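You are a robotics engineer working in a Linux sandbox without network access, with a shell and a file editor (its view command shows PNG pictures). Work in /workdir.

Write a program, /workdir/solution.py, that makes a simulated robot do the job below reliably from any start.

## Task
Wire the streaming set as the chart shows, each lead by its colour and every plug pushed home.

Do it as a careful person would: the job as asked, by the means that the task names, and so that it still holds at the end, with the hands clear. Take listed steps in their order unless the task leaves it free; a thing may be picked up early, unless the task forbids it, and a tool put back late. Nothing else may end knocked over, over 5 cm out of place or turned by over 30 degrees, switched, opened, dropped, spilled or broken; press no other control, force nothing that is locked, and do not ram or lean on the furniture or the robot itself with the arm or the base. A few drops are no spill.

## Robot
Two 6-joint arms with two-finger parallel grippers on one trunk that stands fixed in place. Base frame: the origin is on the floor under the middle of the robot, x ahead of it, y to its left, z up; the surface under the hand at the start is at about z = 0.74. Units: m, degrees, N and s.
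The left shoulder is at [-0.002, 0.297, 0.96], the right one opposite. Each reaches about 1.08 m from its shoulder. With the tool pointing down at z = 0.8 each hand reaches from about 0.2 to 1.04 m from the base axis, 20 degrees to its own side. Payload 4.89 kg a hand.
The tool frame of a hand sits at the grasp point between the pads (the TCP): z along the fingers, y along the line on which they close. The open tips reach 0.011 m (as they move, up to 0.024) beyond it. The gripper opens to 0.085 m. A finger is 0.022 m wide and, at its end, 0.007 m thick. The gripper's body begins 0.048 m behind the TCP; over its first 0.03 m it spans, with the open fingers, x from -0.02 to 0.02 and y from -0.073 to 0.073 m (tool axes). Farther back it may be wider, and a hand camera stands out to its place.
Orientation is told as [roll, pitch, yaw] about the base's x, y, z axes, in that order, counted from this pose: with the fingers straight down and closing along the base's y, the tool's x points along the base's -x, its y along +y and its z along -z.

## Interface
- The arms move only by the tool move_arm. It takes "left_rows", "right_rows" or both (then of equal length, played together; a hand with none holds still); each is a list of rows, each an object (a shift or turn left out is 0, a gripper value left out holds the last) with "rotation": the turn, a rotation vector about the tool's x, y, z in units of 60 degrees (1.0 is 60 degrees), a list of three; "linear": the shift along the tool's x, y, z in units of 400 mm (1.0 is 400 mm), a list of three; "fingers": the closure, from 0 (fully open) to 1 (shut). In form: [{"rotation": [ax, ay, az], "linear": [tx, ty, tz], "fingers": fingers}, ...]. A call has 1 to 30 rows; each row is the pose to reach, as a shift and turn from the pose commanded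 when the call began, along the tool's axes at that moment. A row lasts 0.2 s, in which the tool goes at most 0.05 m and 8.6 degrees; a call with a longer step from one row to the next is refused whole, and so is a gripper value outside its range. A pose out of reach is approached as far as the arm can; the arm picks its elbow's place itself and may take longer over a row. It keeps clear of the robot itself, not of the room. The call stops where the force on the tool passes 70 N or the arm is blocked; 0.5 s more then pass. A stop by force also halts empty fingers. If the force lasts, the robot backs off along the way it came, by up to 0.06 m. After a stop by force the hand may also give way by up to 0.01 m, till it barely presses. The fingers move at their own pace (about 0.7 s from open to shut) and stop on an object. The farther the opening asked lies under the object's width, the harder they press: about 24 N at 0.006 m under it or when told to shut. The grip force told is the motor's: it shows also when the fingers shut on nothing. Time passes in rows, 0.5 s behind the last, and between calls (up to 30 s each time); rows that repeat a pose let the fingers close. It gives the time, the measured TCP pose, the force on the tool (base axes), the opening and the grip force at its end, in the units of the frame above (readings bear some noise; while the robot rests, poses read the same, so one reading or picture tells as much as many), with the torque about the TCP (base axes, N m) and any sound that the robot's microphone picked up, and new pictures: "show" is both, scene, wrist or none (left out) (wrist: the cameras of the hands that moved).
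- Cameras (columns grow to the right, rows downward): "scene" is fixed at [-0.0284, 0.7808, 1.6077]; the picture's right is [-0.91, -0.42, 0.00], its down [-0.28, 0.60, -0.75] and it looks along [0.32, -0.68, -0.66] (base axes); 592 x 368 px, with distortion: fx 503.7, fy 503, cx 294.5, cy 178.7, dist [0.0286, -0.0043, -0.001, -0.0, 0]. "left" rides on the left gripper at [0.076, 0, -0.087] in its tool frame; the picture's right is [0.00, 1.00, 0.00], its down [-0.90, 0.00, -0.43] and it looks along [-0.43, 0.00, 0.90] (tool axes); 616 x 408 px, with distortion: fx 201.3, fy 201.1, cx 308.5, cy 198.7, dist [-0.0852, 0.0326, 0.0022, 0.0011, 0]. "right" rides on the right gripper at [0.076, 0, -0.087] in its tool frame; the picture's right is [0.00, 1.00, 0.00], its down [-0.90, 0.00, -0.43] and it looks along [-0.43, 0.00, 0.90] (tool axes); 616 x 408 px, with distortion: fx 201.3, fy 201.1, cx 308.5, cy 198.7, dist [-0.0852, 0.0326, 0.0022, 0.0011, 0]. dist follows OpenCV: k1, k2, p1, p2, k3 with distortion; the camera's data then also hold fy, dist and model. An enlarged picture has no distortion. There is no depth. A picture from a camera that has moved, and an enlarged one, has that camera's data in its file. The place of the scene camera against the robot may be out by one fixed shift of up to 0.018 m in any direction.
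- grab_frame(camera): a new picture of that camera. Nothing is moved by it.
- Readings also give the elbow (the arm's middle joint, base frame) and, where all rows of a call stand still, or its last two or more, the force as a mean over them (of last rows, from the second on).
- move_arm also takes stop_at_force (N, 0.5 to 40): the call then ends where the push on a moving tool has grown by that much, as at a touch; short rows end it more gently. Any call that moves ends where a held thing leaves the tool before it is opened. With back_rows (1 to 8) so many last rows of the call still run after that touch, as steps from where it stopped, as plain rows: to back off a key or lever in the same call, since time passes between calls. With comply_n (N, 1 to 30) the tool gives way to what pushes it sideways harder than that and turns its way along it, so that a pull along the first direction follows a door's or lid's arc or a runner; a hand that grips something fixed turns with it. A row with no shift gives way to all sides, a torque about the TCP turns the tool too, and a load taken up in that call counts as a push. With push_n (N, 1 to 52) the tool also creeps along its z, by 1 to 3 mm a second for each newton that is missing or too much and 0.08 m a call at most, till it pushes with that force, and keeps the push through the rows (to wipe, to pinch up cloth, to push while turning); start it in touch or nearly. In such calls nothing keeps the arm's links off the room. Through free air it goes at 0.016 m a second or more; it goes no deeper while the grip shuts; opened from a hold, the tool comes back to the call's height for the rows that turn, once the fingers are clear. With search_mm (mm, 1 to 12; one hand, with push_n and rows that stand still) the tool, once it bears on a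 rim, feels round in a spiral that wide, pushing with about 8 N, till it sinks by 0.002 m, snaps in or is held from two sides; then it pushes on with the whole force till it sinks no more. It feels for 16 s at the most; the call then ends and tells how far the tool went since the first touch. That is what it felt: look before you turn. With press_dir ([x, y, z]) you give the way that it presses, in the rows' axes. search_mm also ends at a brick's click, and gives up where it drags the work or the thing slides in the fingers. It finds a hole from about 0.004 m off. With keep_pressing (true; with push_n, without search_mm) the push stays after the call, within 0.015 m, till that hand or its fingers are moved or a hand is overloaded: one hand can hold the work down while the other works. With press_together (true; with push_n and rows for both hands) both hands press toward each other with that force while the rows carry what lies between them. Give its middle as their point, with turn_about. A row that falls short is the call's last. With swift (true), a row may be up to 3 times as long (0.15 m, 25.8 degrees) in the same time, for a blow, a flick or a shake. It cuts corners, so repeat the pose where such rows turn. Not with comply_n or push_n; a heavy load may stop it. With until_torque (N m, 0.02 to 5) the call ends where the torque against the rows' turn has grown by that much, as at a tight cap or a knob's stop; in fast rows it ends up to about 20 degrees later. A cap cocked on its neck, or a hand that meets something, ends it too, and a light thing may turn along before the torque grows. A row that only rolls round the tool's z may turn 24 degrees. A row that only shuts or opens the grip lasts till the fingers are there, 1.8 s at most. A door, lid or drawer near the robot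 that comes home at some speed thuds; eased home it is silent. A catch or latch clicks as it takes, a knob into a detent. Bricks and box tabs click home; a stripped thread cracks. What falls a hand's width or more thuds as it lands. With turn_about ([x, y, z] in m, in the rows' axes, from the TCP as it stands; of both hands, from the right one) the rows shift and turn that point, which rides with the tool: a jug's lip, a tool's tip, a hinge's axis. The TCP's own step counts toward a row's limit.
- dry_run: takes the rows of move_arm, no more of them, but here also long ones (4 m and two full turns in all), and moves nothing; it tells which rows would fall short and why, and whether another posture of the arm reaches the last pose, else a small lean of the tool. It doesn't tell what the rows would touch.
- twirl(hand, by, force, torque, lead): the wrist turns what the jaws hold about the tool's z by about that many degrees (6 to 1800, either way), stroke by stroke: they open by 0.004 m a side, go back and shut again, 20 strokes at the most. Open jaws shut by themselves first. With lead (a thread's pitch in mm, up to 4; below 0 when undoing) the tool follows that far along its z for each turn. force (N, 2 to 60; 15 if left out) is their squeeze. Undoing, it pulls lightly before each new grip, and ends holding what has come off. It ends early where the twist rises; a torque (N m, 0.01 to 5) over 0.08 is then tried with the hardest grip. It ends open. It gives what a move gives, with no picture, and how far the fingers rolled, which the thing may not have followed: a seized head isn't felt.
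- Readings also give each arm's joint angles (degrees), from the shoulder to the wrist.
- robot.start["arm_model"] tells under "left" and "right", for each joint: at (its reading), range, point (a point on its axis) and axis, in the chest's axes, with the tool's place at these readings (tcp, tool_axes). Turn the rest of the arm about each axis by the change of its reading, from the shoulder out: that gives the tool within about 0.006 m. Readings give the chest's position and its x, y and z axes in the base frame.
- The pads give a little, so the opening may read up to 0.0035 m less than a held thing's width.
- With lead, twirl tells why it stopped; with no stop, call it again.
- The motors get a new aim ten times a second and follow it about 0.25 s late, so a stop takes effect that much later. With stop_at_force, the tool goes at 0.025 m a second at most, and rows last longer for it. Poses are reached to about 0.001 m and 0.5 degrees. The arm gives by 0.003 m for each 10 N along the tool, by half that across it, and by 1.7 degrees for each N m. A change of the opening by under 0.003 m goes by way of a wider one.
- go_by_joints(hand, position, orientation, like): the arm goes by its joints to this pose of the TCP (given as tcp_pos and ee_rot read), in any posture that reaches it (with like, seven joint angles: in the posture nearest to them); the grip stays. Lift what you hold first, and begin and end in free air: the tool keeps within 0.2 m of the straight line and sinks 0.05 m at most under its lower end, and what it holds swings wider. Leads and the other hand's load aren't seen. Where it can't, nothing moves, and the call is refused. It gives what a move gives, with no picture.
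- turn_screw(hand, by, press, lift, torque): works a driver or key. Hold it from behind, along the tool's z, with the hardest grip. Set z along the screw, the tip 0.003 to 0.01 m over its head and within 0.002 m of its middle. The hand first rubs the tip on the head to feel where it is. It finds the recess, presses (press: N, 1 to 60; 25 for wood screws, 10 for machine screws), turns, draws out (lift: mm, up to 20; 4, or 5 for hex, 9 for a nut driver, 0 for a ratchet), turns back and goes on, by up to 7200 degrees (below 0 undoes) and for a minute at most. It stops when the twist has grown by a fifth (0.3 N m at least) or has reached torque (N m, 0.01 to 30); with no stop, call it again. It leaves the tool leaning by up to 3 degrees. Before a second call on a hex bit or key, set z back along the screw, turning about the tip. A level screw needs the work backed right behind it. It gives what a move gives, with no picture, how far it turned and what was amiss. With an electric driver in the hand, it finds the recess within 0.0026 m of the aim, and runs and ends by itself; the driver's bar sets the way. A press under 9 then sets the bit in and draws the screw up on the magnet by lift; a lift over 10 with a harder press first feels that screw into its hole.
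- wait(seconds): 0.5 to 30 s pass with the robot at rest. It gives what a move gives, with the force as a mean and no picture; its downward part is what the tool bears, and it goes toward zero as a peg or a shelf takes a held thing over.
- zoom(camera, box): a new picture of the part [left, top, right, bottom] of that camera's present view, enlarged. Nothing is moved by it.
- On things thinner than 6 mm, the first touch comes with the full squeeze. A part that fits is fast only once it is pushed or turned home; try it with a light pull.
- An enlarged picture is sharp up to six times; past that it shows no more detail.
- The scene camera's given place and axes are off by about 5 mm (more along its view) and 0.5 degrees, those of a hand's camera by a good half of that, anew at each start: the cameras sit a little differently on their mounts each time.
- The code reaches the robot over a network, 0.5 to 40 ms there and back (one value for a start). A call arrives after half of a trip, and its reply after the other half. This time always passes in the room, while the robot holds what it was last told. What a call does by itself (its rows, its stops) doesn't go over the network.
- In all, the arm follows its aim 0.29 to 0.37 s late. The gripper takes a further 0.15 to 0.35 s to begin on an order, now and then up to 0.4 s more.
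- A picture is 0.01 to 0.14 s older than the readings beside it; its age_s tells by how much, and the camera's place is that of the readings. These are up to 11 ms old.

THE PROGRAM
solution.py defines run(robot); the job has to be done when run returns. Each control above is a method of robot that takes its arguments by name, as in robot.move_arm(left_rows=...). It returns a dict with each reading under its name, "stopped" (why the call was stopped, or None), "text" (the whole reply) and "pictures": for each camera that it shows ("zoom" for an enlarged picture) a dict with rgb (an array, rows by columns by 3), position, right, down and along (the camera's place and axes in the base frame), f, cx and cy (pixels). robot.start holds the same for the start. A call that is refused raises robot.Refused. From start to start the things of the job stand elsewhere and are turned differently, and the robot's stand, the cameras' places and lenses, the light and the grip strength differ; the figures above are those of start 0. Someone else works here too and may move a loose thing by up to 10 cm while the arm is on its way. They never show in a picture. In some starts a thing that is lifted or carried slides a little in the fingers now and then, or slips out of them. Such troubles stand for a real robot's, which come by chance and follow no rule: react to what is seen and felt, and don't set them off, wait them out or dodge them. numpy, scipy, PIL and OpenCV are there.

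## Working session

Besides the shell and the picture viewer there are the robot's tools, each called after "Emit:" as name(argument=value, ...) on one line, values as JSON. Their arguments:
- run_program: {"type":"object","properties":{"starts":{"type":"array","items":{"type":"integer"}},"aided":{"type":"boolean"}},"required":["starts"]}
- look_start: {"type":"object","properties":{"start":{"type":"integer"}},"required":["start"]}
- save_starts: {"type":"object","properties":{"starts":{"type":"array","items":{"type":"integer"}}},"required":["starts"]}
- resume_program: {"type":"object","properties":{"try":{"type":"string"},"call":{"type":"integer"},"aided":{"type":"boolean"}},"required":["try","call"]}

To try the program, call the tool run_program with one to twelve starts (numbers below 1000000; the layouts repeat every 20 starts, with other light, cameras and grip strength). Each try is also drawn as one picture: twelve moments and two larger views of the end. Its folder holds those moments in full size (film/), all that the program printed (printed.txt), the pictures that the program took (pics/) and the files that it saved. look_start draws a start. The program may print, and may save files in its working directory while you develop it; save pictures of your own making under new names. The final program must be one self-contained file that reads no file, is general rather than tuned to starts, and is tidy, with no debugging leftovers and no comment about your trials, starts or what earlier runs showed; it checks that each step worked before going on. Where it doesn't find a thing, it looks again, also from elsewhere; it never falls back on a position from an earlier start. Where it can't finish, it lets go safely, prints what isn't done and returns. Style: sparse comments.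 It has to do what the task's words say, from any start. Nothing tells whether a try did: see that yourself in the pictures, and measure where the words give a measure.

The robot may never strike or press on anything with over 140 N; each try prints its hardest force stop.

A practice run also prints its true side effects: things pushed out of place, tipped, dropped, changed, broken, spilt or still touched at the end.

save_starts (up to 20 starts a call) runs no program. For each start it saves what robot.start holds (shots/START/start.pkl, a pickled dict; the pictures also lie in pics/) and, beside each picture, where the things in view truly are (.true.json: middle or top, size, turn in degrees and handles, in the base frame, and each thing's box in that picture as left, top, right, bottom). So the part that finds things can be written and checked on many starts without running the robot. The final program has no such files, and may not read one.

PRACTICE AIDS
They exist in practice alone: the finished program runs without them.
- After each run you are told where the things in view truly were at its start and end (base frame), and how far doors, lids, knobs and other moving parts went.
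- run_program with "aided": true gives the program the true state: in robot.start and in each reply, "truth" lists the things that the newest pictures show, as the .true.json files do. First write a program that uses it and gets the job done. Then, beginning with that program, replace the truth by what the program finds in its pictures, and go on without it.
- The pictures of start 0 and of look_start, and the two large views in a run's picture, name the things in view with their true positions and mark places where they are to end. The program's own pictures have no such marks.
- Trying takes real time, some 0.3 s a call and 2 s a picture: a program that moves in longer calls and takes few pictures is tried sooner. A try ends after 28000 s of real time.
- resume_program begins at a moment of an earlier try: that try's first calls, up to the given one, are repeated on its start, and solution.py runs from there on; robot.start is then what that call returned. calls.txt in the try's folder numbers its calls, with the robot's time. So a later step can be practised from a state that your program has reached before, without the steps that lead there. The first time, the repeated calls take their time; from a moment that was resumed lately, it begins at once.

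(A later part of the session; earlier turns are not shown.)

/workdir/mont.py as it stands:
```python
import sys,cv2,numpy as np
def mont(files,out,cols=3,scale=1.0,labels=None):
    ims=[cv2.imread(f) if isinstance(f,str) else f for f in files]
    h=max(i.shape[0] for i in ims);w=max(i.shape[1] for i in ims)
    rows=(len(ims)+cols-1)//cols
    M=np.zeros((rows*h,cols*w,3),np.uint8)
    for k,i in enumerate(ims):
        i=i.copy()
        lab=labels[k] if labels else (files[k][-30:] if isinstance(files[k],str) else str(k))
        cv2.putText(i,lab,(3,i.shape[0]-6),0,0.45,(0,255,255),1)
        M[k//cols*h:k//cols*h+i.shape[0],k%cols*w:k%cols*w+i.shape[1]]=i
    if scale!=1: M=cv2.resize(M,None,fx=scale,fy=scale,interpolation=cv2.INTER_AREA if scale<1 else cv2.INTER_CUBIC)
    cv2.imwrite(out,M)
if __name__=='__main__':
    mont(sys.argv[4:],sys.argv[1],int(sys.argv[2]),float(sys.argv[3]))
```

View /workdir/v/s0.png

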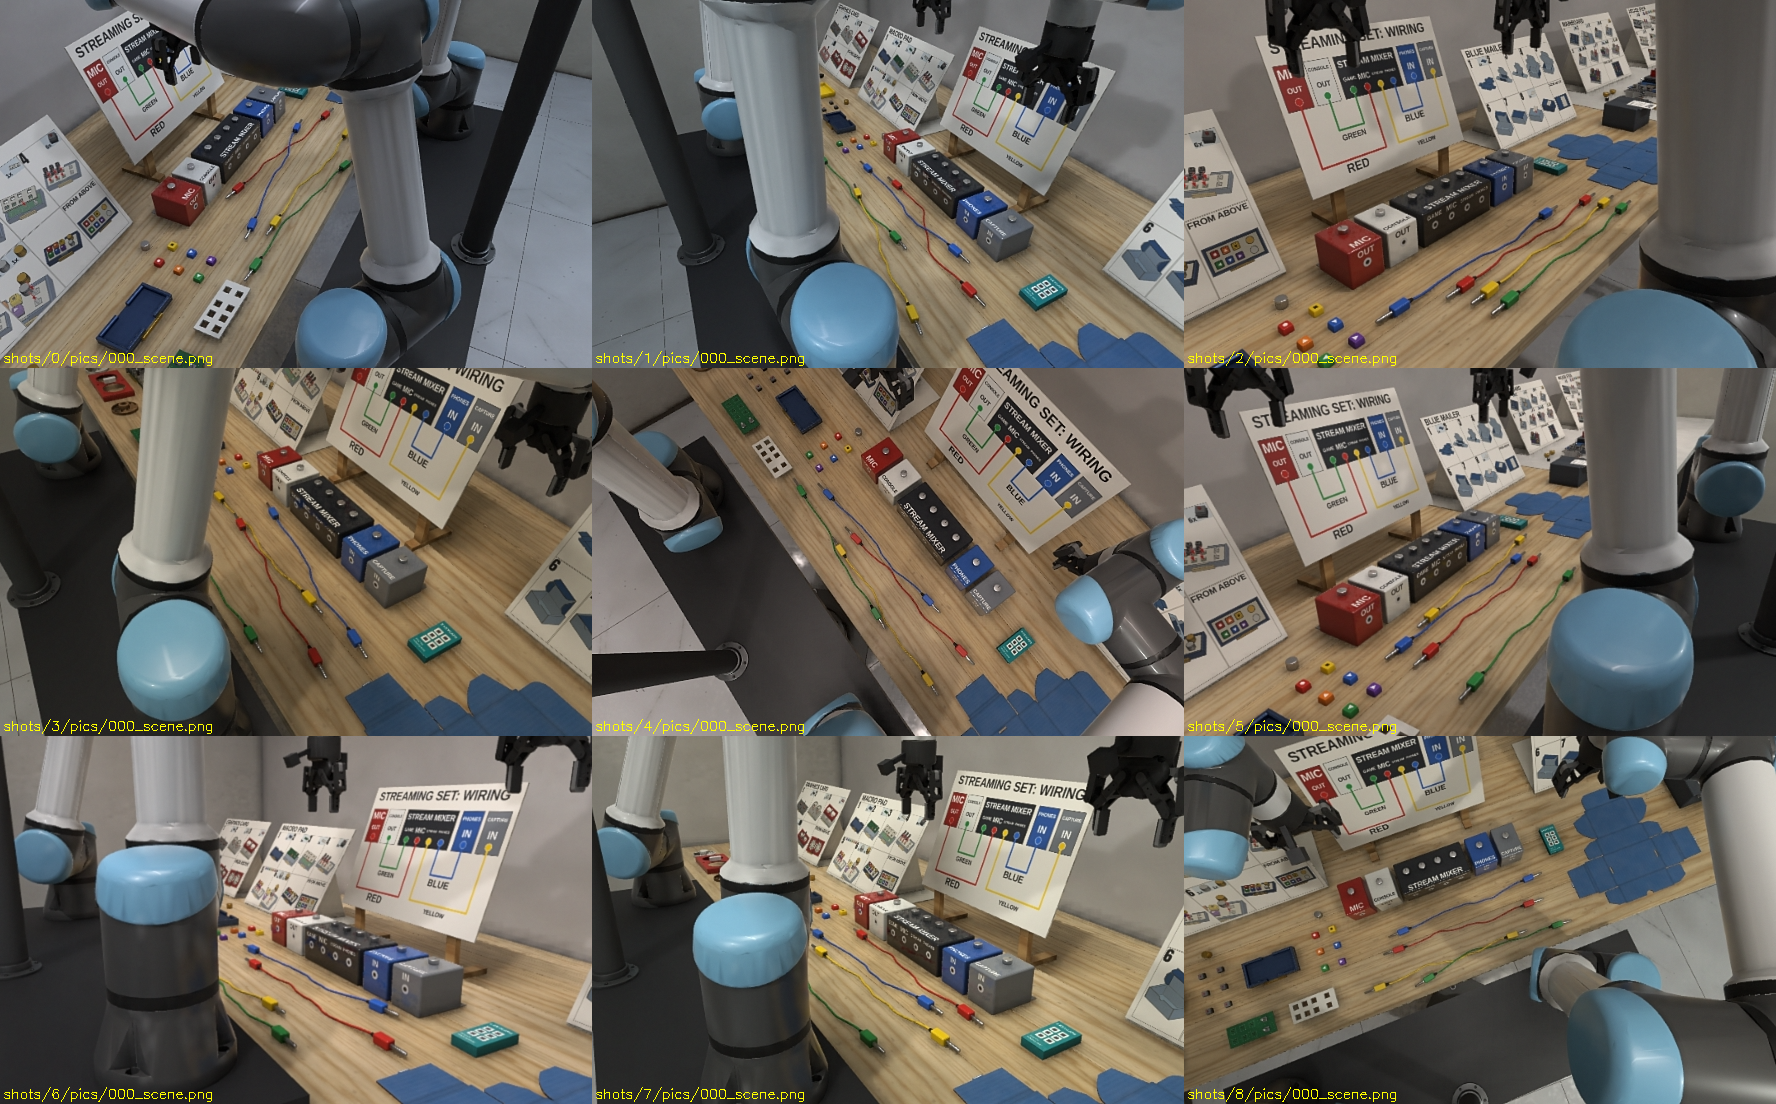

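View /workdir/v/s1.png

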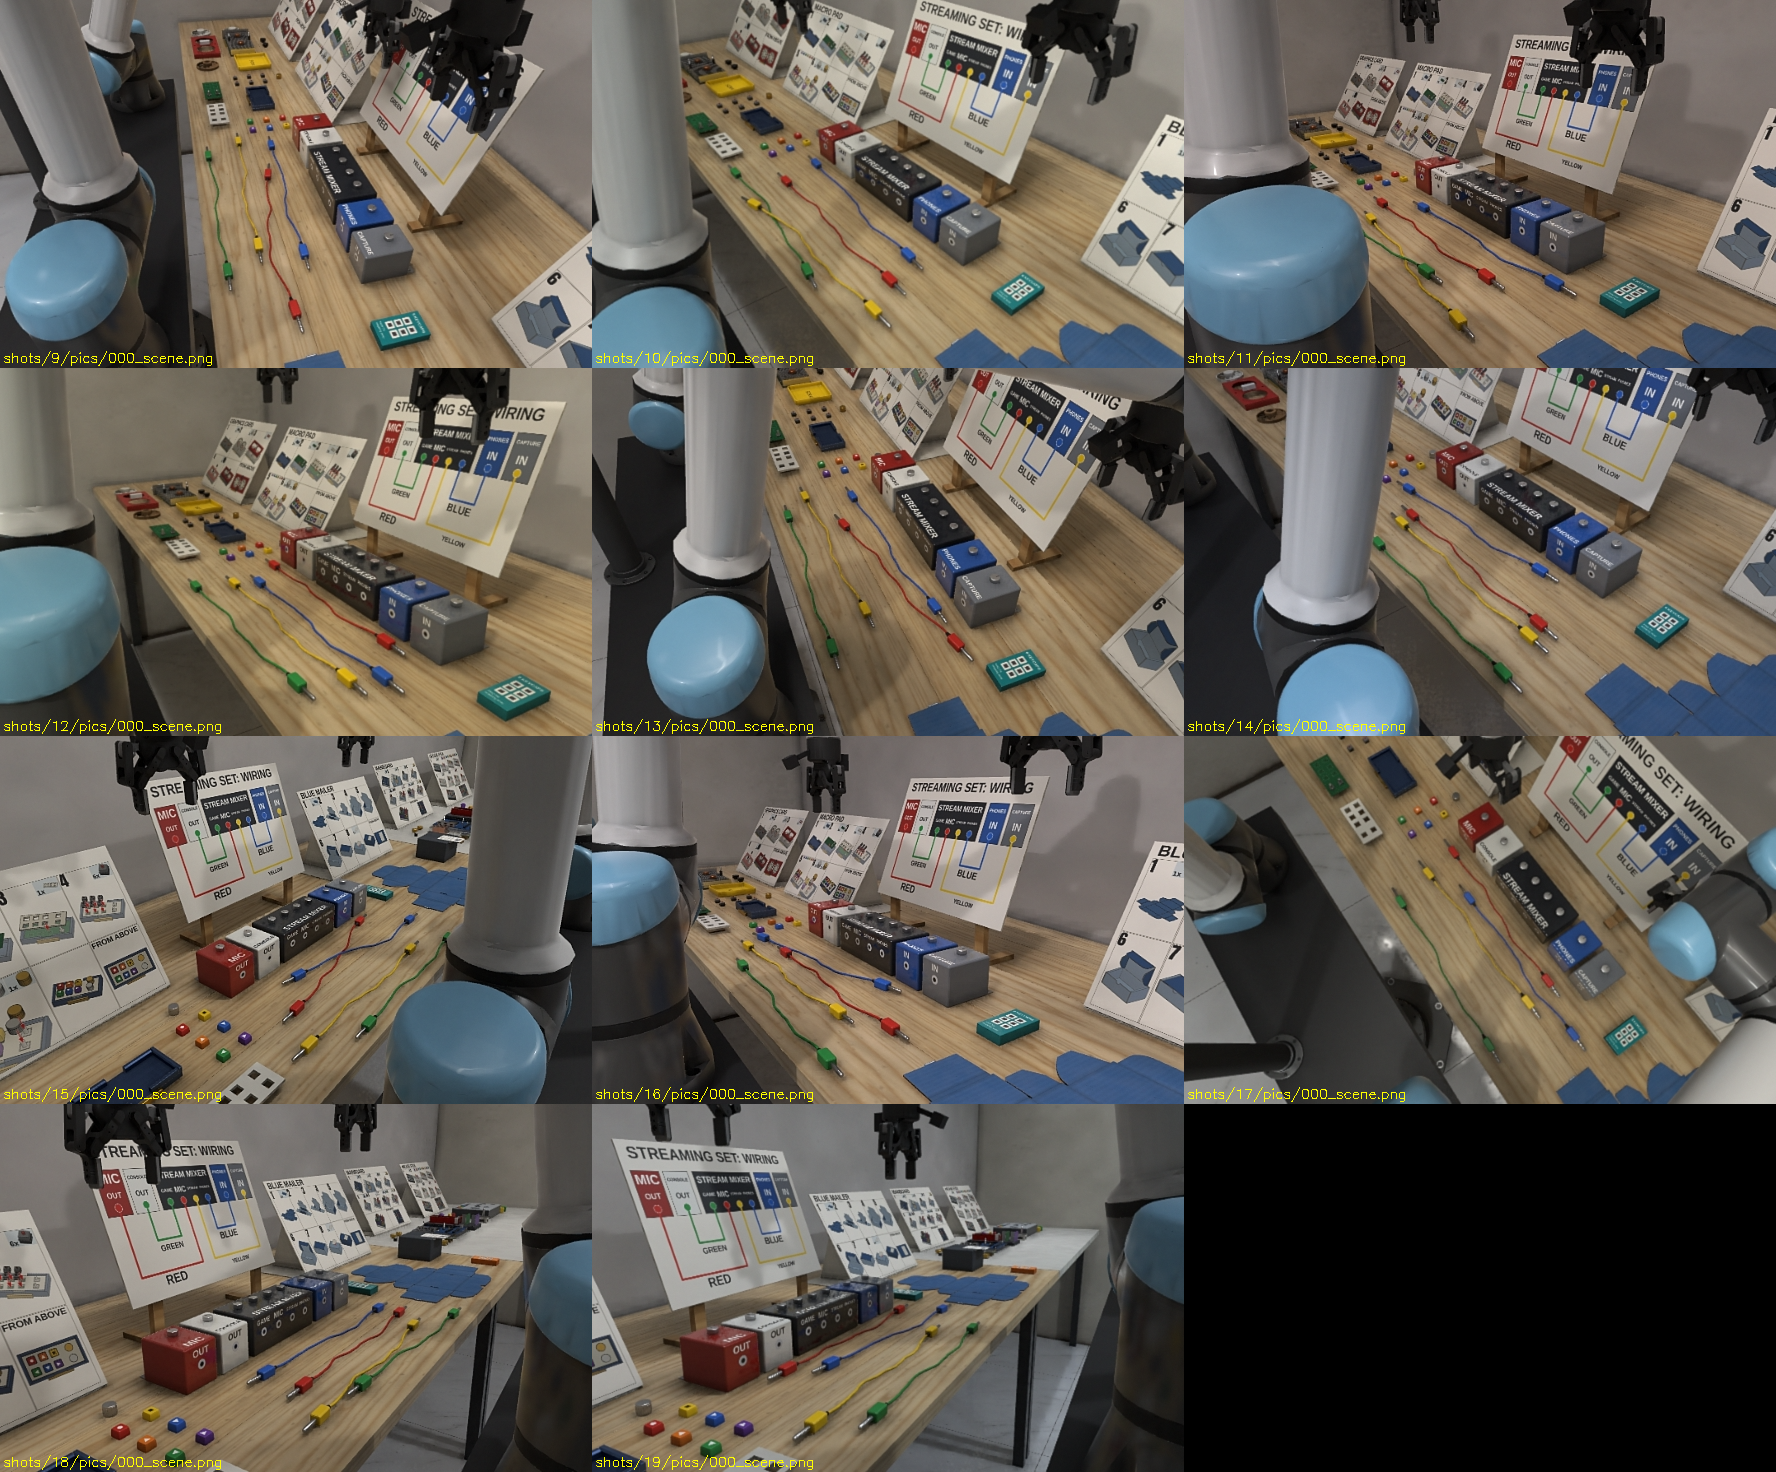

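```bash
cd /workdir; python3 mont.py v/s0.png 3 1 shots/{0,1,2,3,4,5,6,7,8,9,10,11}/pics/000_left.png; cat shots/1/pics/000_left.true.json | python3 -m json.tool | head -0; python3 - <<'E'
import json
for s in (1,2):
  for t in json.load(open(f'/workdir/shots/{s}/pics/000_left.true.json'))['things']:
    if 'plug' not in t['name'] and 'lead' not in t['name']: print(t)
E
```

```text
{'name': 'keycap box', 'centre': [0.495, -0.385, 0.748], 'size': [0.046, 0.086, 0.017], 'yaw': -90.0, 'tilt': 0, 'foot_top_z': [0.74, 0.757], 'box': [-106, 30, 11, 105]}
{'name': 'silver knob', 'centre': [0.525, 0.34, 0.748], 'size': [0.019, 0.019, 0.016], 'yaw': -90.0, 'tilt': 0, 'foot_top_z': [0.74, 0.756], 'box': [348, 94, 360, 104]}
{'name': 'leaflet', 'centre': [0.694, 0.5, 0.873], 'size': [0.42, 0.193, 0.265], 'yaw': -90.0, 'tilt': 0, 'foot_top_z': [0.74, 1.005], 'box': [325, 132, 668, 283]}
{'name': 'yellow keycap', 'centre': [0.47, 0.315, 0.746], 'size': [0.018, 0.018, 0.011], 'yaw': -90.0, 'tilt': 0, 'foot_top_z': [0.74, 0.751], 'box': [339, 63, 349, 74]}
{'name': 'yellow keycap', 'centre': [0.57, 0.365, 0.746], 'size': [0.018, 0.018, 0.011], 'yaw': -90.0, 'tilt': 0, 'foot_top_z': [0.74, 0.751], 'box': [355, 114, 365, 125]}
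{'name': 'silver knob', 'centre': [0.625, 0.39, 0.748], 'size': [0.019, 0.019, 0.016], 'yaw': -90.0, 'tilt': 0, 'foot_top_z': [0.74, 0.756], 'box': [365, 141, 376, 152]}
{'name': 'blue keycap', 'centre': [0.52, 0.365, 0.746], 'size': [0.018, 0.018, 0.011], 'yaw': -90.0, 'tilt': 0, 'foot_top_z': [0.74, 0.751], 'box': [357, 89, 368, 99]}
{'name': 'red keycap', 'centre': [0.57, 0.415, 0.746], 'size': [0.018, 0.018, 0.011], 'yaw': -90.0, 'tilt': 0, 'foot_top_z': [0.74, 0.751], 'box': [379, 115, 389, 124]}
```

View /workdir/v/s0.png

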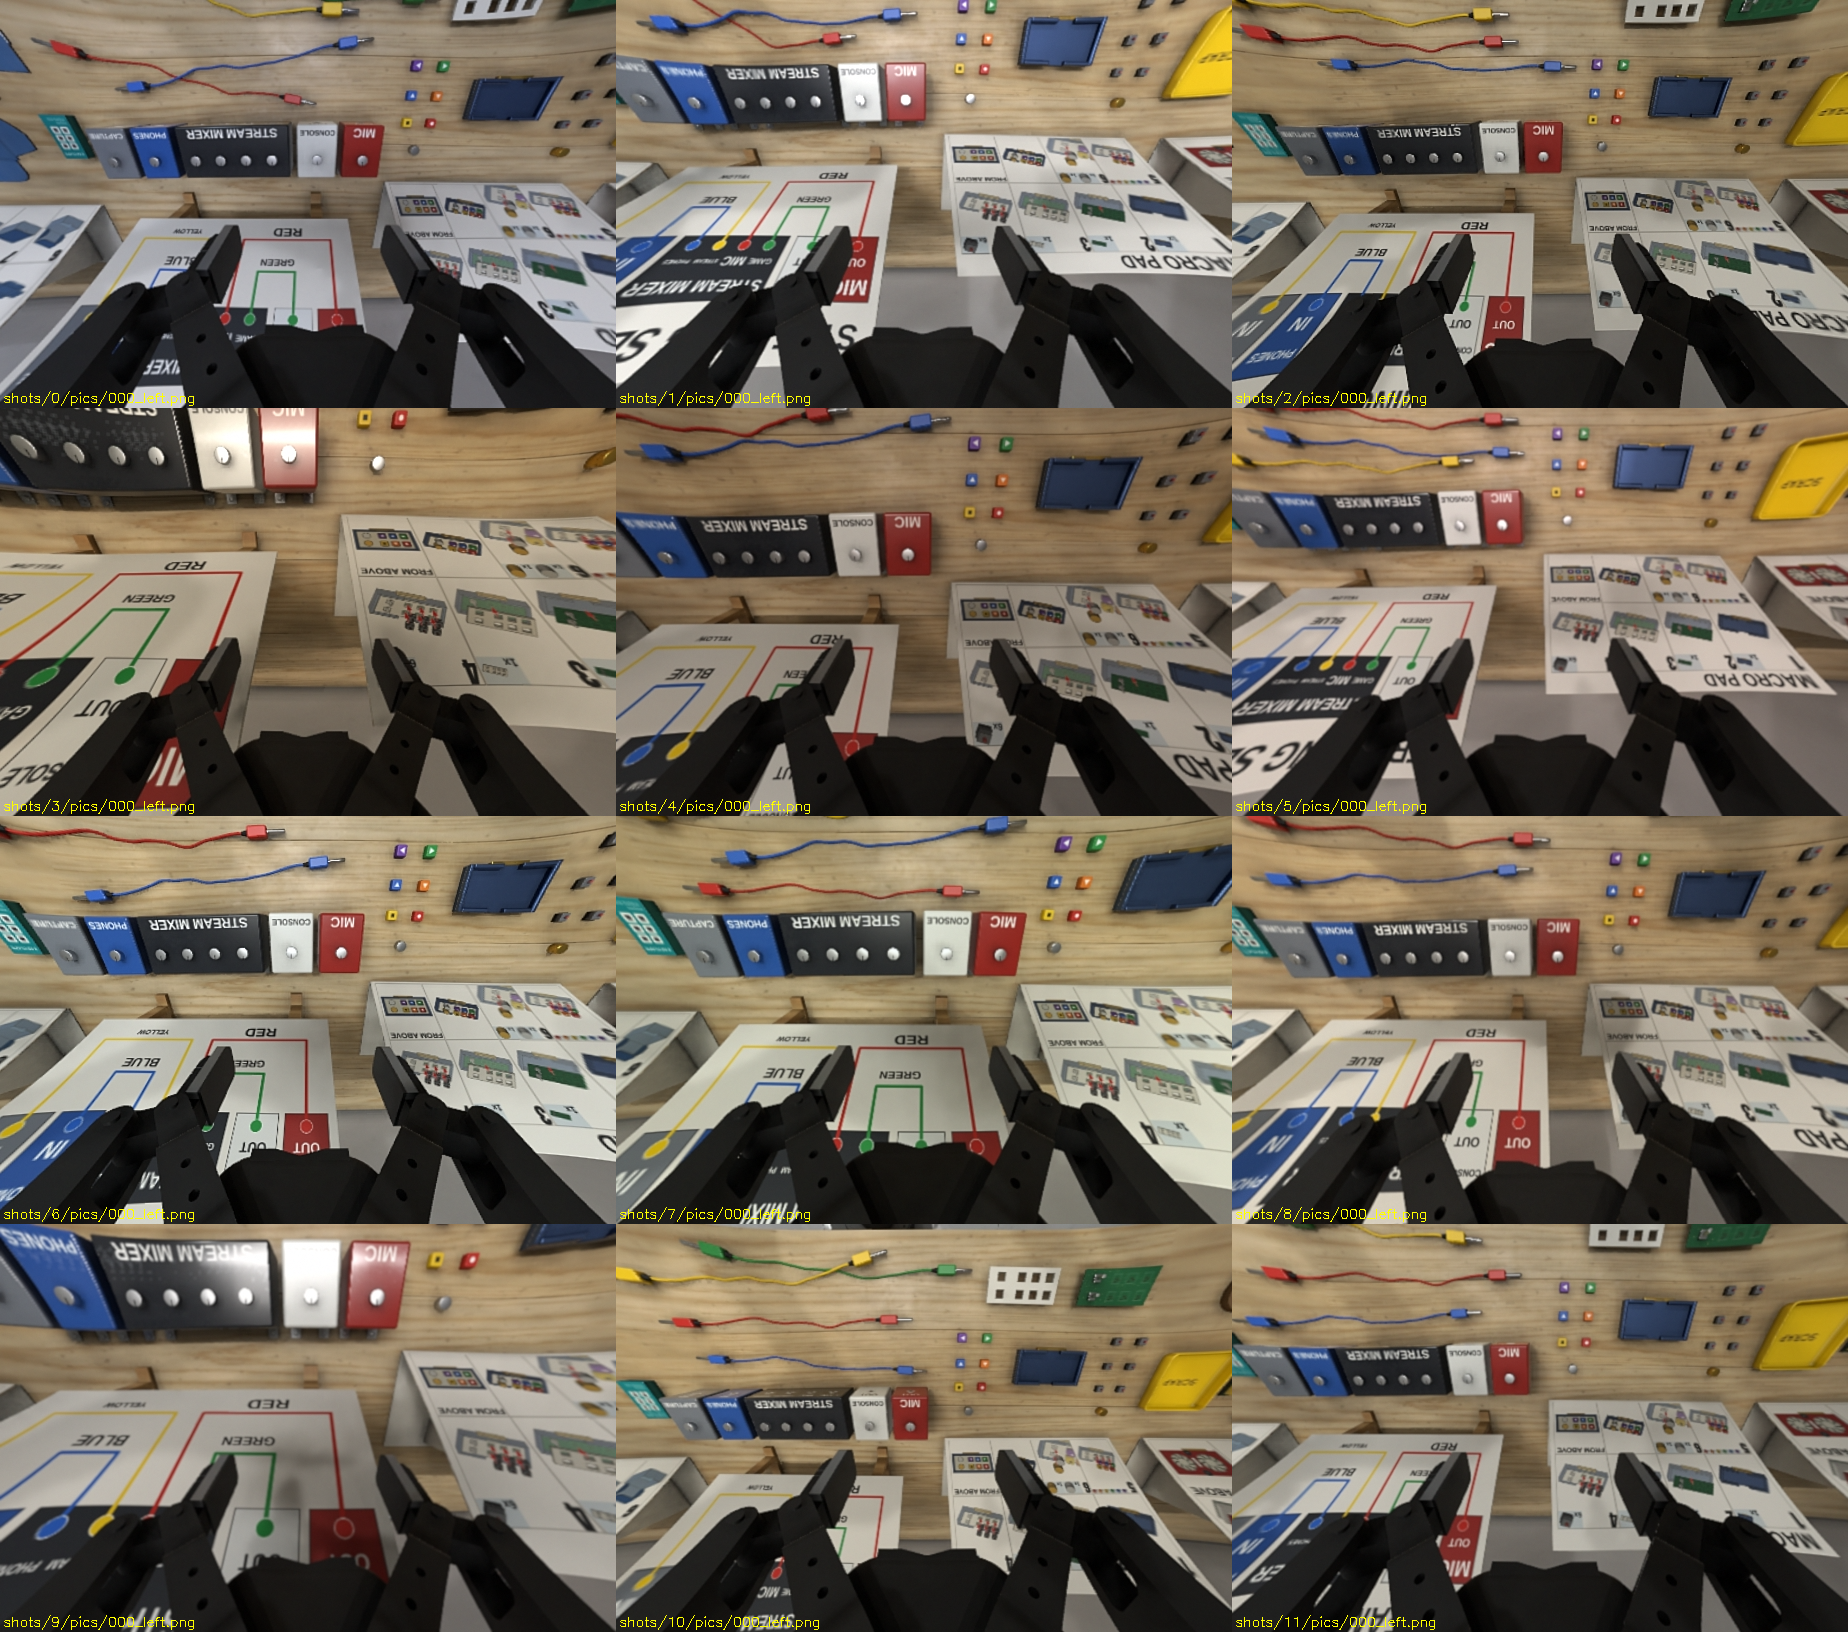

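```bash
cd /workdir; mkdir -p dev; cat > dev/base0.py <<'E'
import numpy as np, cv2, pickle
from scipy.spatial.transform import Rotation as Rot
R0=np.diag([-1.,1.,-1.])
def rpy(r,p,y): return Rot.from_euler('xyz',[r,p,y],degrees=True).as_matrix()@R0
def tool(yaw,lean=0):
    return Rot.from_euler('z',yaw,degrees=True).as_matrix()@Rot.from_euler('y',-lean,degrees=True).as_matrix()@R0
class Arm:
    def __init__(s,robot,side):
        s.r=robot;s.side=side;s.last=robot.start;s.sync()
    def sync(s):
        s.p=np.array(s.last[s.side+'_tcp_pos'],float);s.R=rpy(*s.last[s.side+'_ee_rot'])
    def rows(s,p,R,step=0.04,turn=8,fingers=None):
        d=s.R.T@(np.array(p)-s.p);w=Rot.from_matrix(s.R.T@R).as_rotvec(degrees=True)
        n=int(max(1,np.ceil(np.linalg.norm(d)/step),np.ceil(np.linalg.norm(w)/turn)))
        rows=[{'linear':list(d*k/n/0.4),'rotation':list(w*k/n/60)} for k in range(1,n+1)]
        if fingers is not None:
            for r in rows:r['fingers']=fingers
        return rows
    def go(s,p,R=None,step=0.04,turn=8,fingers=None,hold=0,**kw):
        R=s.R if R is None else R
        rows=s.rows(p,R,step,turn,fingers);rows+= [rows[-1]]*hold
        s.last=s.r.move_arm(**{s.side+'_rows':rows},**kw)
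        s.p=np.array(p,float);s.R=R
        L=s.last;k=s.side
        print(k,'t',L['time_s'],'cmd',np.round(p,4),'at',L[k+'_tcp_pos'],L[k+'_ee_rot'],'F',L[k+'_force'],'T',L[k+'_torque'],'gap',L[k+'_finger_gap'],L[k+'_finger_force'],L['stopped'])
        if L['stopped']: s.sync()
        return L
E
cat > dev/e1.py <<'E'
def run(robot):
    print([a for a in dir(robot) if not a.startswith('__')])
    L=Arm(robot,'left');R=Arm(robot,'right')
    r=L.go([0.40,-0.05,1.05],tool(0,-15),show='wrist');print(r['text'])
    L.go([0.42,-0.05,0.95],tool(0,45),show='wrist')
    z=robot.zoom(camera='left',box=[150,100,466,310]);print(z['text']);print({k:v for k,v in z['pictures']['zoom'].items() if k!='rgb'},z['pictures']['zoom']['rgb'].shape)
    L.go([0.42,0.05,0.83],tool(0,20),show='wrist')
    robot.zoom(camera='left',box=[208,100,408,233])
    L.go([0.45,-0.12,0.80],tool(0,20),show='both')
    robot.zoom(camera='left',box=[208,130,408,263])
    L.go([0.45,-0.30,0.80],tool(0,20),show='wrist')
    L.go([0.40,-0.1,0.86],tool(0,0))
    L.go([0.387,0.096,0.83],tool(90,0),show='both',fingers=0.6)
    L.go([0.387,0.096,0.79],tool(90,0),show='both')
    robot.zoom(camera='left',box=[258,170,358,237])
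    L.go([0.387,0.05,0.83],tool(0,-20),show='wrist',fingers=0)
    L.go([0.43,0.096,0.80],tool(0,-20),show='wrist',fingers=0)
    robot.zoom(camera='left',box=[208,130,408,263])
    L.go([0.43,0.096,0.9],tool(0,0))
E
cat dev/base0.py dev/e1.py > solution.py
```

```text
(no output)
```

Emit:
run_program(starts=[0], aided=true)

```text
start 0: the program ran to its end; ended at 20 s after 16 calls; force stops 0; side effects: none; picture: runs/003_start0/film.png
truly, at the start (base frame, m): red lead middle [0.441, -0.207, 0.743]; red plug middle [0.481, -0.002, 0.748], turned 110.0 degrees; red plug middle [0.398, -0.411, 0.748], turned 94.0 degrees; green lead middle [0.308, -0.009, 0.743]; green plug middle [0.326, 0.198, 0.748], turned 95.0 degrees; green plug middle [0.263, -0.213, 0.748], turned 103.0 degrees; blue lead middle [0.421, -0.111, 0.744]; blue plug middle [0.387, 0.096, 0.748], turned 132.0 degrees; blue plug middle [0.453, -0.317, 0.748], turned 96.0 degrees; yellow lead middle [0.329, -0.142, 0.743]; yellow plug middle [0.343, 0.066, 0.748], turned 81.0 degrees; yellow plug middle [0.312, -0.35, 0.748], turned 125.0 degrees; keycap box middle [0.545, -0.485, 0.748], turned -90.0 degrees; blue mailer left lid wing middle [0.548, -0.6, 0.741], turned to 0.0 degrees (shut 90.0, open 0.0); blue mailer left back ear middle [0.469, -0.591, 0.741], turned to 0.0 degrees (shut 90.0, open 0.0); blue mailer left inner wall middle [0.391, -0.518, 0.741], turned to -0.0 degrees (shut 90.0, open 0.0)
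truly, at the end (base frame, m): red lead middle [0.441, -0.207, 0.743]; red plug middle [0.481, -0.002, 0.748], turned 110.0 degrees; red plug middle [0.398, -0.411, 0.748], turned 94.0 degrees; green lead middle [0.308, -0.009, 0.743]; green plug middle [0.326, 0.198, 0.748], turned 95.0 degrees; green plug middle [0.263, -0.213, 0.748], turned 103.0 degrees; blue lead middle [0.421, -0.111, 0.744]; blue plug middle [0.387, 0.096, 0.748], turned 132.0 degrees; blue plug middle [0.453, -0.317, 0.748], turned 96.0 degrees; yellow lead middle [0.329, -0.142, 0.743]; yellow plug middle [0.343, 0.066, 0.748], turned 81.0 degrees; yellow plug middle [0.312, -0.35, 0.748], turned 125.0 degrees; purple keycap middle [0.42, 0.215, 0.746], turned -90.0 degrees; blue keycap middle [0.47, 0.215, 0.746], turned -90.0 degrees; yellow keycap middle [0.52, 0.215, 0.746], turned -90.0 degrees; green keycap middle [0.42, 0.265, 0.746], turned -90.0 degrees
truly, parts that move: blue mailer left lid wing turns from 90 (shut) to 0 (open) degrees: 0 at the start, 0 to 0 on the way, 0 at the end; blue mailer left back ear turns from 90 (shut) to 0 (open) degrees: 0 at the start, 0 to 0 on the way, 0 at the end; blue mailer left inner wall turns from 90 (shut) to 0 (open) degrees: -0 at the start, -0 to -0 on the way, -0 at the end; blue mailer left wall top turns from 90 (shut) to 0 (open) degrees: -0 at the start, -0 to -0 on the way, -0 at the end; blue mailer left outer wall turns from 90 (shut) to 0 (open) degrees: -0 at the start, -0 to -0 on the way, -0 at the end
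0.0, 0.01, -0.02] gap 0.0856 0.2 None
time_s: 1.7
left_tcp_pos: [0.399, -0.052, 1.0506]
left_ee_rot: [0.0, 14.8, 0.0]
left_force: [0.2, 0.4, -0.5]
left_torque: [0.0, 0.01, -0.02]
left_finger_gap: 0.0856
left_finger_force: 0.2
left_joint angles: [37.1, 16.4, 0.0, 82.8, 87.3, 81.1, 36.2]
left_elbow: [0.1511, 0.3406, 1.3697]
right_tcp_pos: [0.5314, -0.5181, 1.0379]
right_ee_rot: [0.0, 0.0, 0.0]
right_force: [-0.2, -0.5, -0.3]
right_torque: [0.0, 0.0, 0.01]
right_finger_gap: 0.0851
right_finger_force: 0.1
right_joint angles: [-27.9, -2.1, 0.0, 107.6, 105.5, 90.0, -27.9]
right_elbow: [0.0508, -0.404, 1.3873]
left joints allow a turn about the tool's z of: [210.0, -130.0]
chest position: [-0.0001, -0.0, 0.9599]
chest axes: [[1.0, 0.0, 0.0], [0.0, 1.0, 0.0], [0.0, 0.0, 1.0]]
left t 4.0 cmd [ 0.42 -0.05  0.95] at [0.4203, -0.0502, 0.9506] [-0.3, -44.9, -0.1] F [0.5, -0.4, 0.8] T [-0.01, -0.02, -0.02] gap 0.0856 0.0 None
1.84 times; it has an f, cx and cy of its own
{'position': array([ 0.3057, -0.0498,  0.9573]), 'right': array([ 0.0033,  1.    , -0.0026]), 'down': array([0.3347, 0.0014, 0.9424]), 'along': array([ 0.9423, -0.004 , -0.3347]), 'f': 371.3, 'cx': 310.0, 'cy': 194.2, 'age_s': 0.022} (411, 616, 3)
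left t 5.5 cmd [0.42 0.05 0.83] at [0.4192, 0.0495, 0.8299] [-0.2, -20.2, 0.1] F [0.6, -0.3, 0.7] T [0.03, -0.01, 0.01] gap 0.0856 0.0 None
left t 7.2 cmd [ 0.45 -0.12  0.8 ] at [0.4489, -0.1198, 0.8008] [0.1, -20.1, 0.1] F [0.1, 0.3, 0.3] T [-0.01, 0.0, -0.01] gap 0.0856 0.0 None
left t 8.9 cmd [ 0.45 -0.3   0.8 ] at [0.4492, -0.3005, 0.8021] [0.1, -20.2, 0.1] F [0.9, 0.3, -0.6] T [0.0, 0.0, 0.04] gap 0.0856 0.1 None
left t 10.8 cmd [ 0.4  -0.1   0.86] at [0.3992, -0.1005, 0.8608] [-0.3, 0.1, -0.2] F [1.0, 0.0, -0.4] T [-0.01, 0.02, 0.01] gap 0.0856 0.0 None
left t 13.9 cmd [0.387 0.096 0.83 ] at [0.3861, 0.0965, 0.8302] [0.1, 0.3, 90.0] F [1.8, 1.1, -1.1] T [-0.03, 0.03, -0.03] gap 0.0337 0.1 None
left t 14.8 cmd [0.387 0.096 0.79 ] at [0.3856, 0.0957, 0.79] [0.2, 0.1, 89.9] F [0.4, -0.3, -0.9] T [0.0, 0.04, 0.01] gap 0.0337 0.0 None
left t 17.9 cmd [0.387 0.05  0.83 ] at [0.3865, 0.05, 0.83] [-0.2, 19.9, -0.2] F [0.0, 0.4, -0.7] T [-0.02, -0.01, 0.01] gap 0.0853 0.1 None
left t 19.0 cmd [0.43  0.096 0.8  ] at [0.4307, 0.0969, 0.7999] [-0.3, 20.0, -0.1] F [0.8, 0.2, -0.1] T [0.03, -0.02, 0.02] gap 0.0853 0.0 None
left t 20.3 cmd [0.43  0.096 0.9  ] at [0.4289, 0.0968, 0.8995] [-0.2, 0.1, -0.1] F [-0.2, -0.5, -0.8] T [-0.01, -0.02, -0.01] gap 0.0853 0.1 None
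```

```bash
cd /workdir; ls runs/003_start0 runs/003_start0/pics runs/003_start0/film; head -3 runs/003_start0/printed.txt; cat runs/003_start0/calls.txt | cut -c1-200; python3 mont.py v/s0.png 3 1 $(ls runs/003_start0/pics/*.png | tail -n +4)
```

```text
runs/003_start0:
calls.txt
film
film.png
pics
printed.txt
solution.py

runs/003_start0/film:
00_0s.png
01_6s.png
02_6s.png
03_7s.png
04_7s.png
05_14s.png
06_14s.png
07_15s.png
08_15s.png
09_20s.png
10_20s.png
11_20s.png

runs/003_start0/pics:
000_left.json
000_left.png
000_right.json
000_right.png
000_scene.json
000_scene.png
001_left.json
001_left.png
002_left.json
002_left.png
003_zoom.json
003_zoom.png
004_left.json
004_left.png
006_zoom.json
006_zoom.png
007_left.json
007_left.png
007_scene.json
007_scene.png
008_zoom.json
008_zoom.png
009_left.json
009_left.png
011_left.json
011_left.png
011_scene.json
011_scene.png
012_left.json
012_left.png
012_scene.json
012_scene.png
013_zoom.json
013_zoom.png
014_left.json
014_left.png
015_left.json
015_left.png
016_zoom.json
016_zoom.png
['Refused', '_answer', '_n', 'start']
left t 1.7 cmd [ 0.4  -0.05  1.05] at [0.399, -0.052, 1.0506] [0.0, 14.8, 0.0] F [0.2, 0.4, -0.5] T [0.0, 0.01, -0.02] gap 0.0856 0.2 None
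time_s: 1.7
1 1.7 s move_arm
2 4.0 s move_arm
3 4.0 s zoom
4 5.5 s move_arm
5 5.5 s zoom
6 7.2 s move_arm
7 7.2 s zoom
8 8.9 s move_arm
9 10.8 s move_arm
10 13.9 s move_arm
11 14.8 s move_arm
12 14.8 s zoom
13 17.9 s move_arm
14 19.0 s move_arm
15 19.0 s zoom
16 20.3 s move_arm
```

View /workdir/v/s0.png

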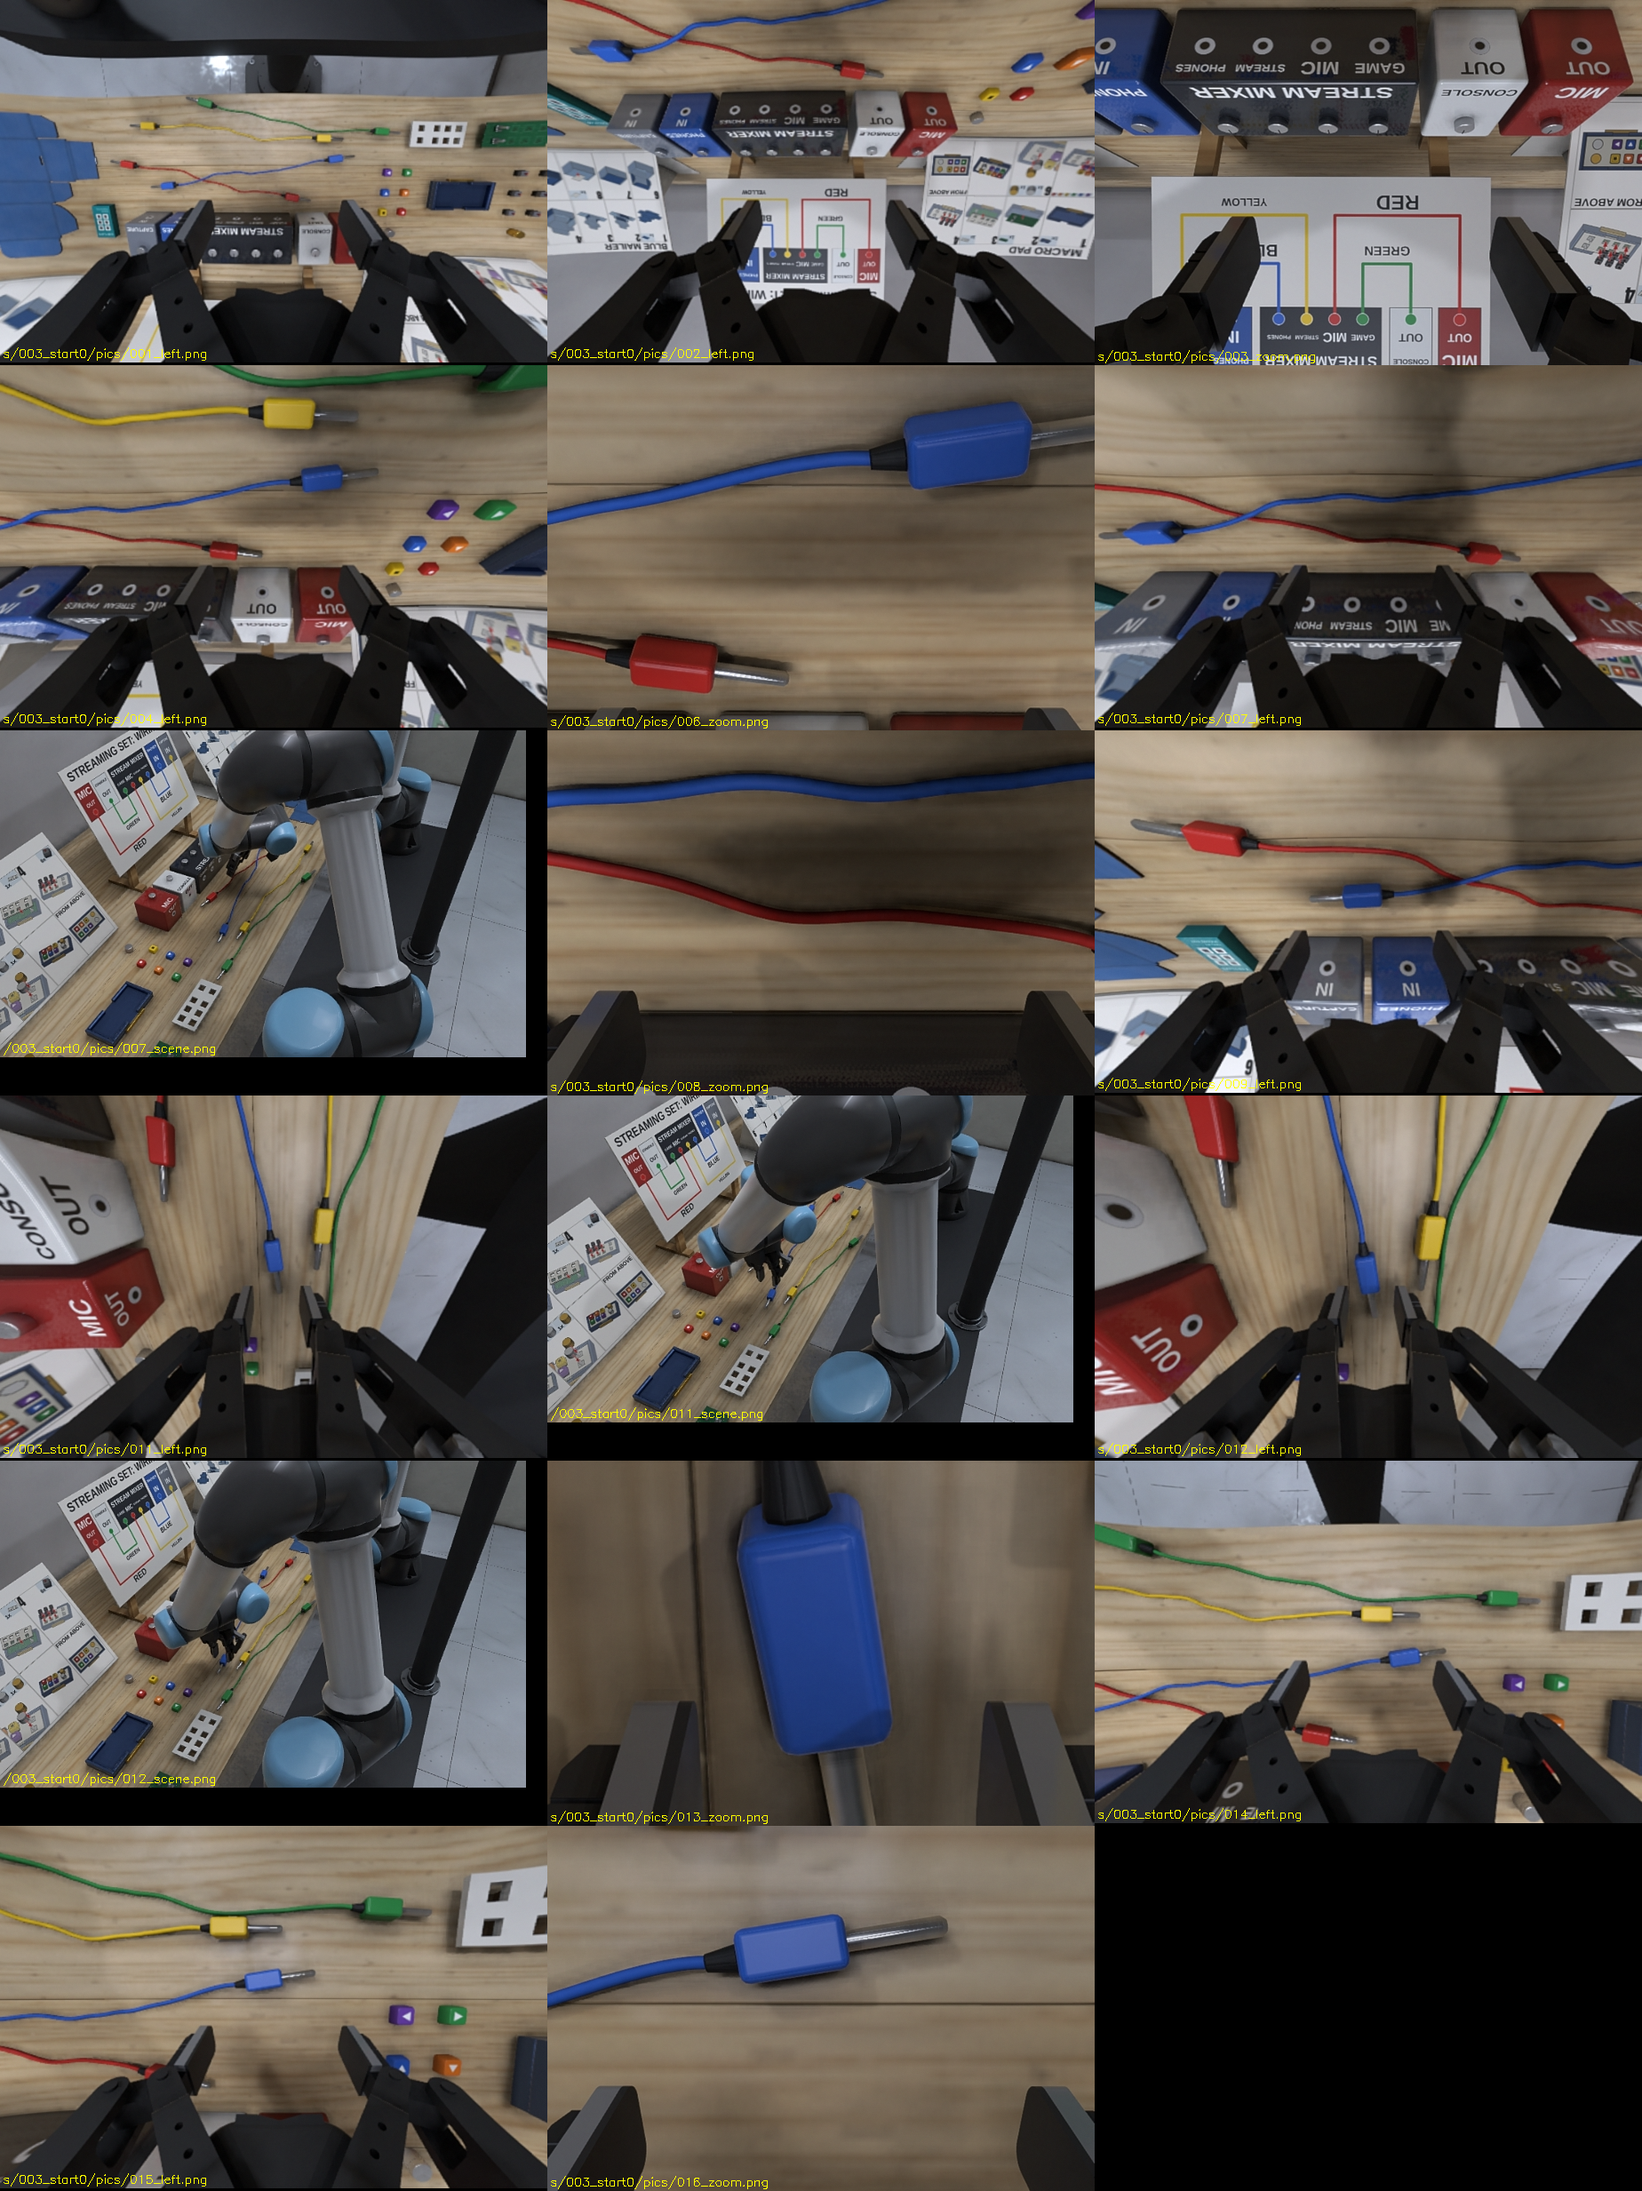

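```bash
cd /workdir; cat > dev/util.py <<'E'
import json,cv2,numpy as np
def load(path):
    d=json.load(open(path.replace('.png','.json')))
    for k in ('position','right','down','along','dist'):
        if k in d:d[k]=np.array(d[k],float)
    d['rgb']=cv2.imread(path)[:,:,::-1].copy();return d
def axes(p): return np.array([p['right'],p['down'],p['along']])
def K(p): return np.array([[p['f'],0,p['cx']],[0,p.get('fy',p['f']),p['cy']],[0,0,1.]])
def proj(p,X):
    X=np.asarray(X,float);c=(X-p['position'])@axes(p).T
    x=c[...,0]/c[...,2];y=c[...,1]/c[...,2]
    if 'dist' in p:
        k1,k2,p1,p2,k3=p['dist'];r=x*x+y*y;s=1+r*(k1+r*(k2+r*k3))
        x,y=x*s+2*p1*x*y+p2*(r+2*x*x),y*s+p1*(r+2*y*y)+2*p2*x*y
    return np.stack([x*p['f']+p['cx'],y*p.get('fy',p['f'])+p['cy']],-1)
def ray(p,uv):
    n=cv2.undistortPointsIter(np.array(uv,float).reshape(-1,1,2),K(p),p.get('dist',np.zeros(5)),None,None,(3,50,1e-9)).reshape(-1,2)
    d=np.c_[n,np.ones(len(n))]@axes(p);return d/np.linalg.norm(d,axis=1)[:,None]
def tri(obs):
    A=np.zeros((3,3));b=np.zeros(3)
    for p,uv in obs:
        d=ray(p,uv)[0];M=np.eye(3)-np.outer(d,d);A+=M;b+=M@p['position']
    X=np.linalg.solve(A,b);return X,[np.round(proj(p,X)-uv,1) for p,uv in obs]
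def rect(p,o,u,v,w,h,res):
    a,b=np.meshgrid(np.arange(w)*res,np.arange(h)*res)
    X=np.array(o)+a[...,None]*np.array(u)+b[...,None]*np.array(v)
    m=proj(p,X).astype(np.float32)
    return cv2.remap(p['rgb'],m[...,0],m[...,1],cv2.INTER_CUBIC)
E
cat > dev/m1.py <<'E'
from util import *
P=lambda n:load(f'/workdir/runs/003_start0/pics/{n}.png')
ims=[]
for n in ['002_left','003_zoom','004_left','007_left','009_left']:
    p=P(n)
    for x in (0.52,):
        ims.append(rect(p,[x,0.2,0.83],[0,-1,0],[0,0,-1],1300,200,0.0005))
cv2.imwrite('/workdir/v/a.png',np.vstack(ims)[:,:,::-1])
p=P('016_zoom');a=rect(p,[0.41,0.14,0.748],[0,-1,0],[-1,0,0],1000,450,0.0001)
for k in range(0,1000,100): a[:12,k]=255
for k in range(0,450,100): a[k,:12]=255
cv2.imwrite('/workdir/v/b.png',a[:,:,::-1]);print(p['position'])
E
cd dev; python3 m1.py
```

```text
[0.389  0.0972 0.9066]
```

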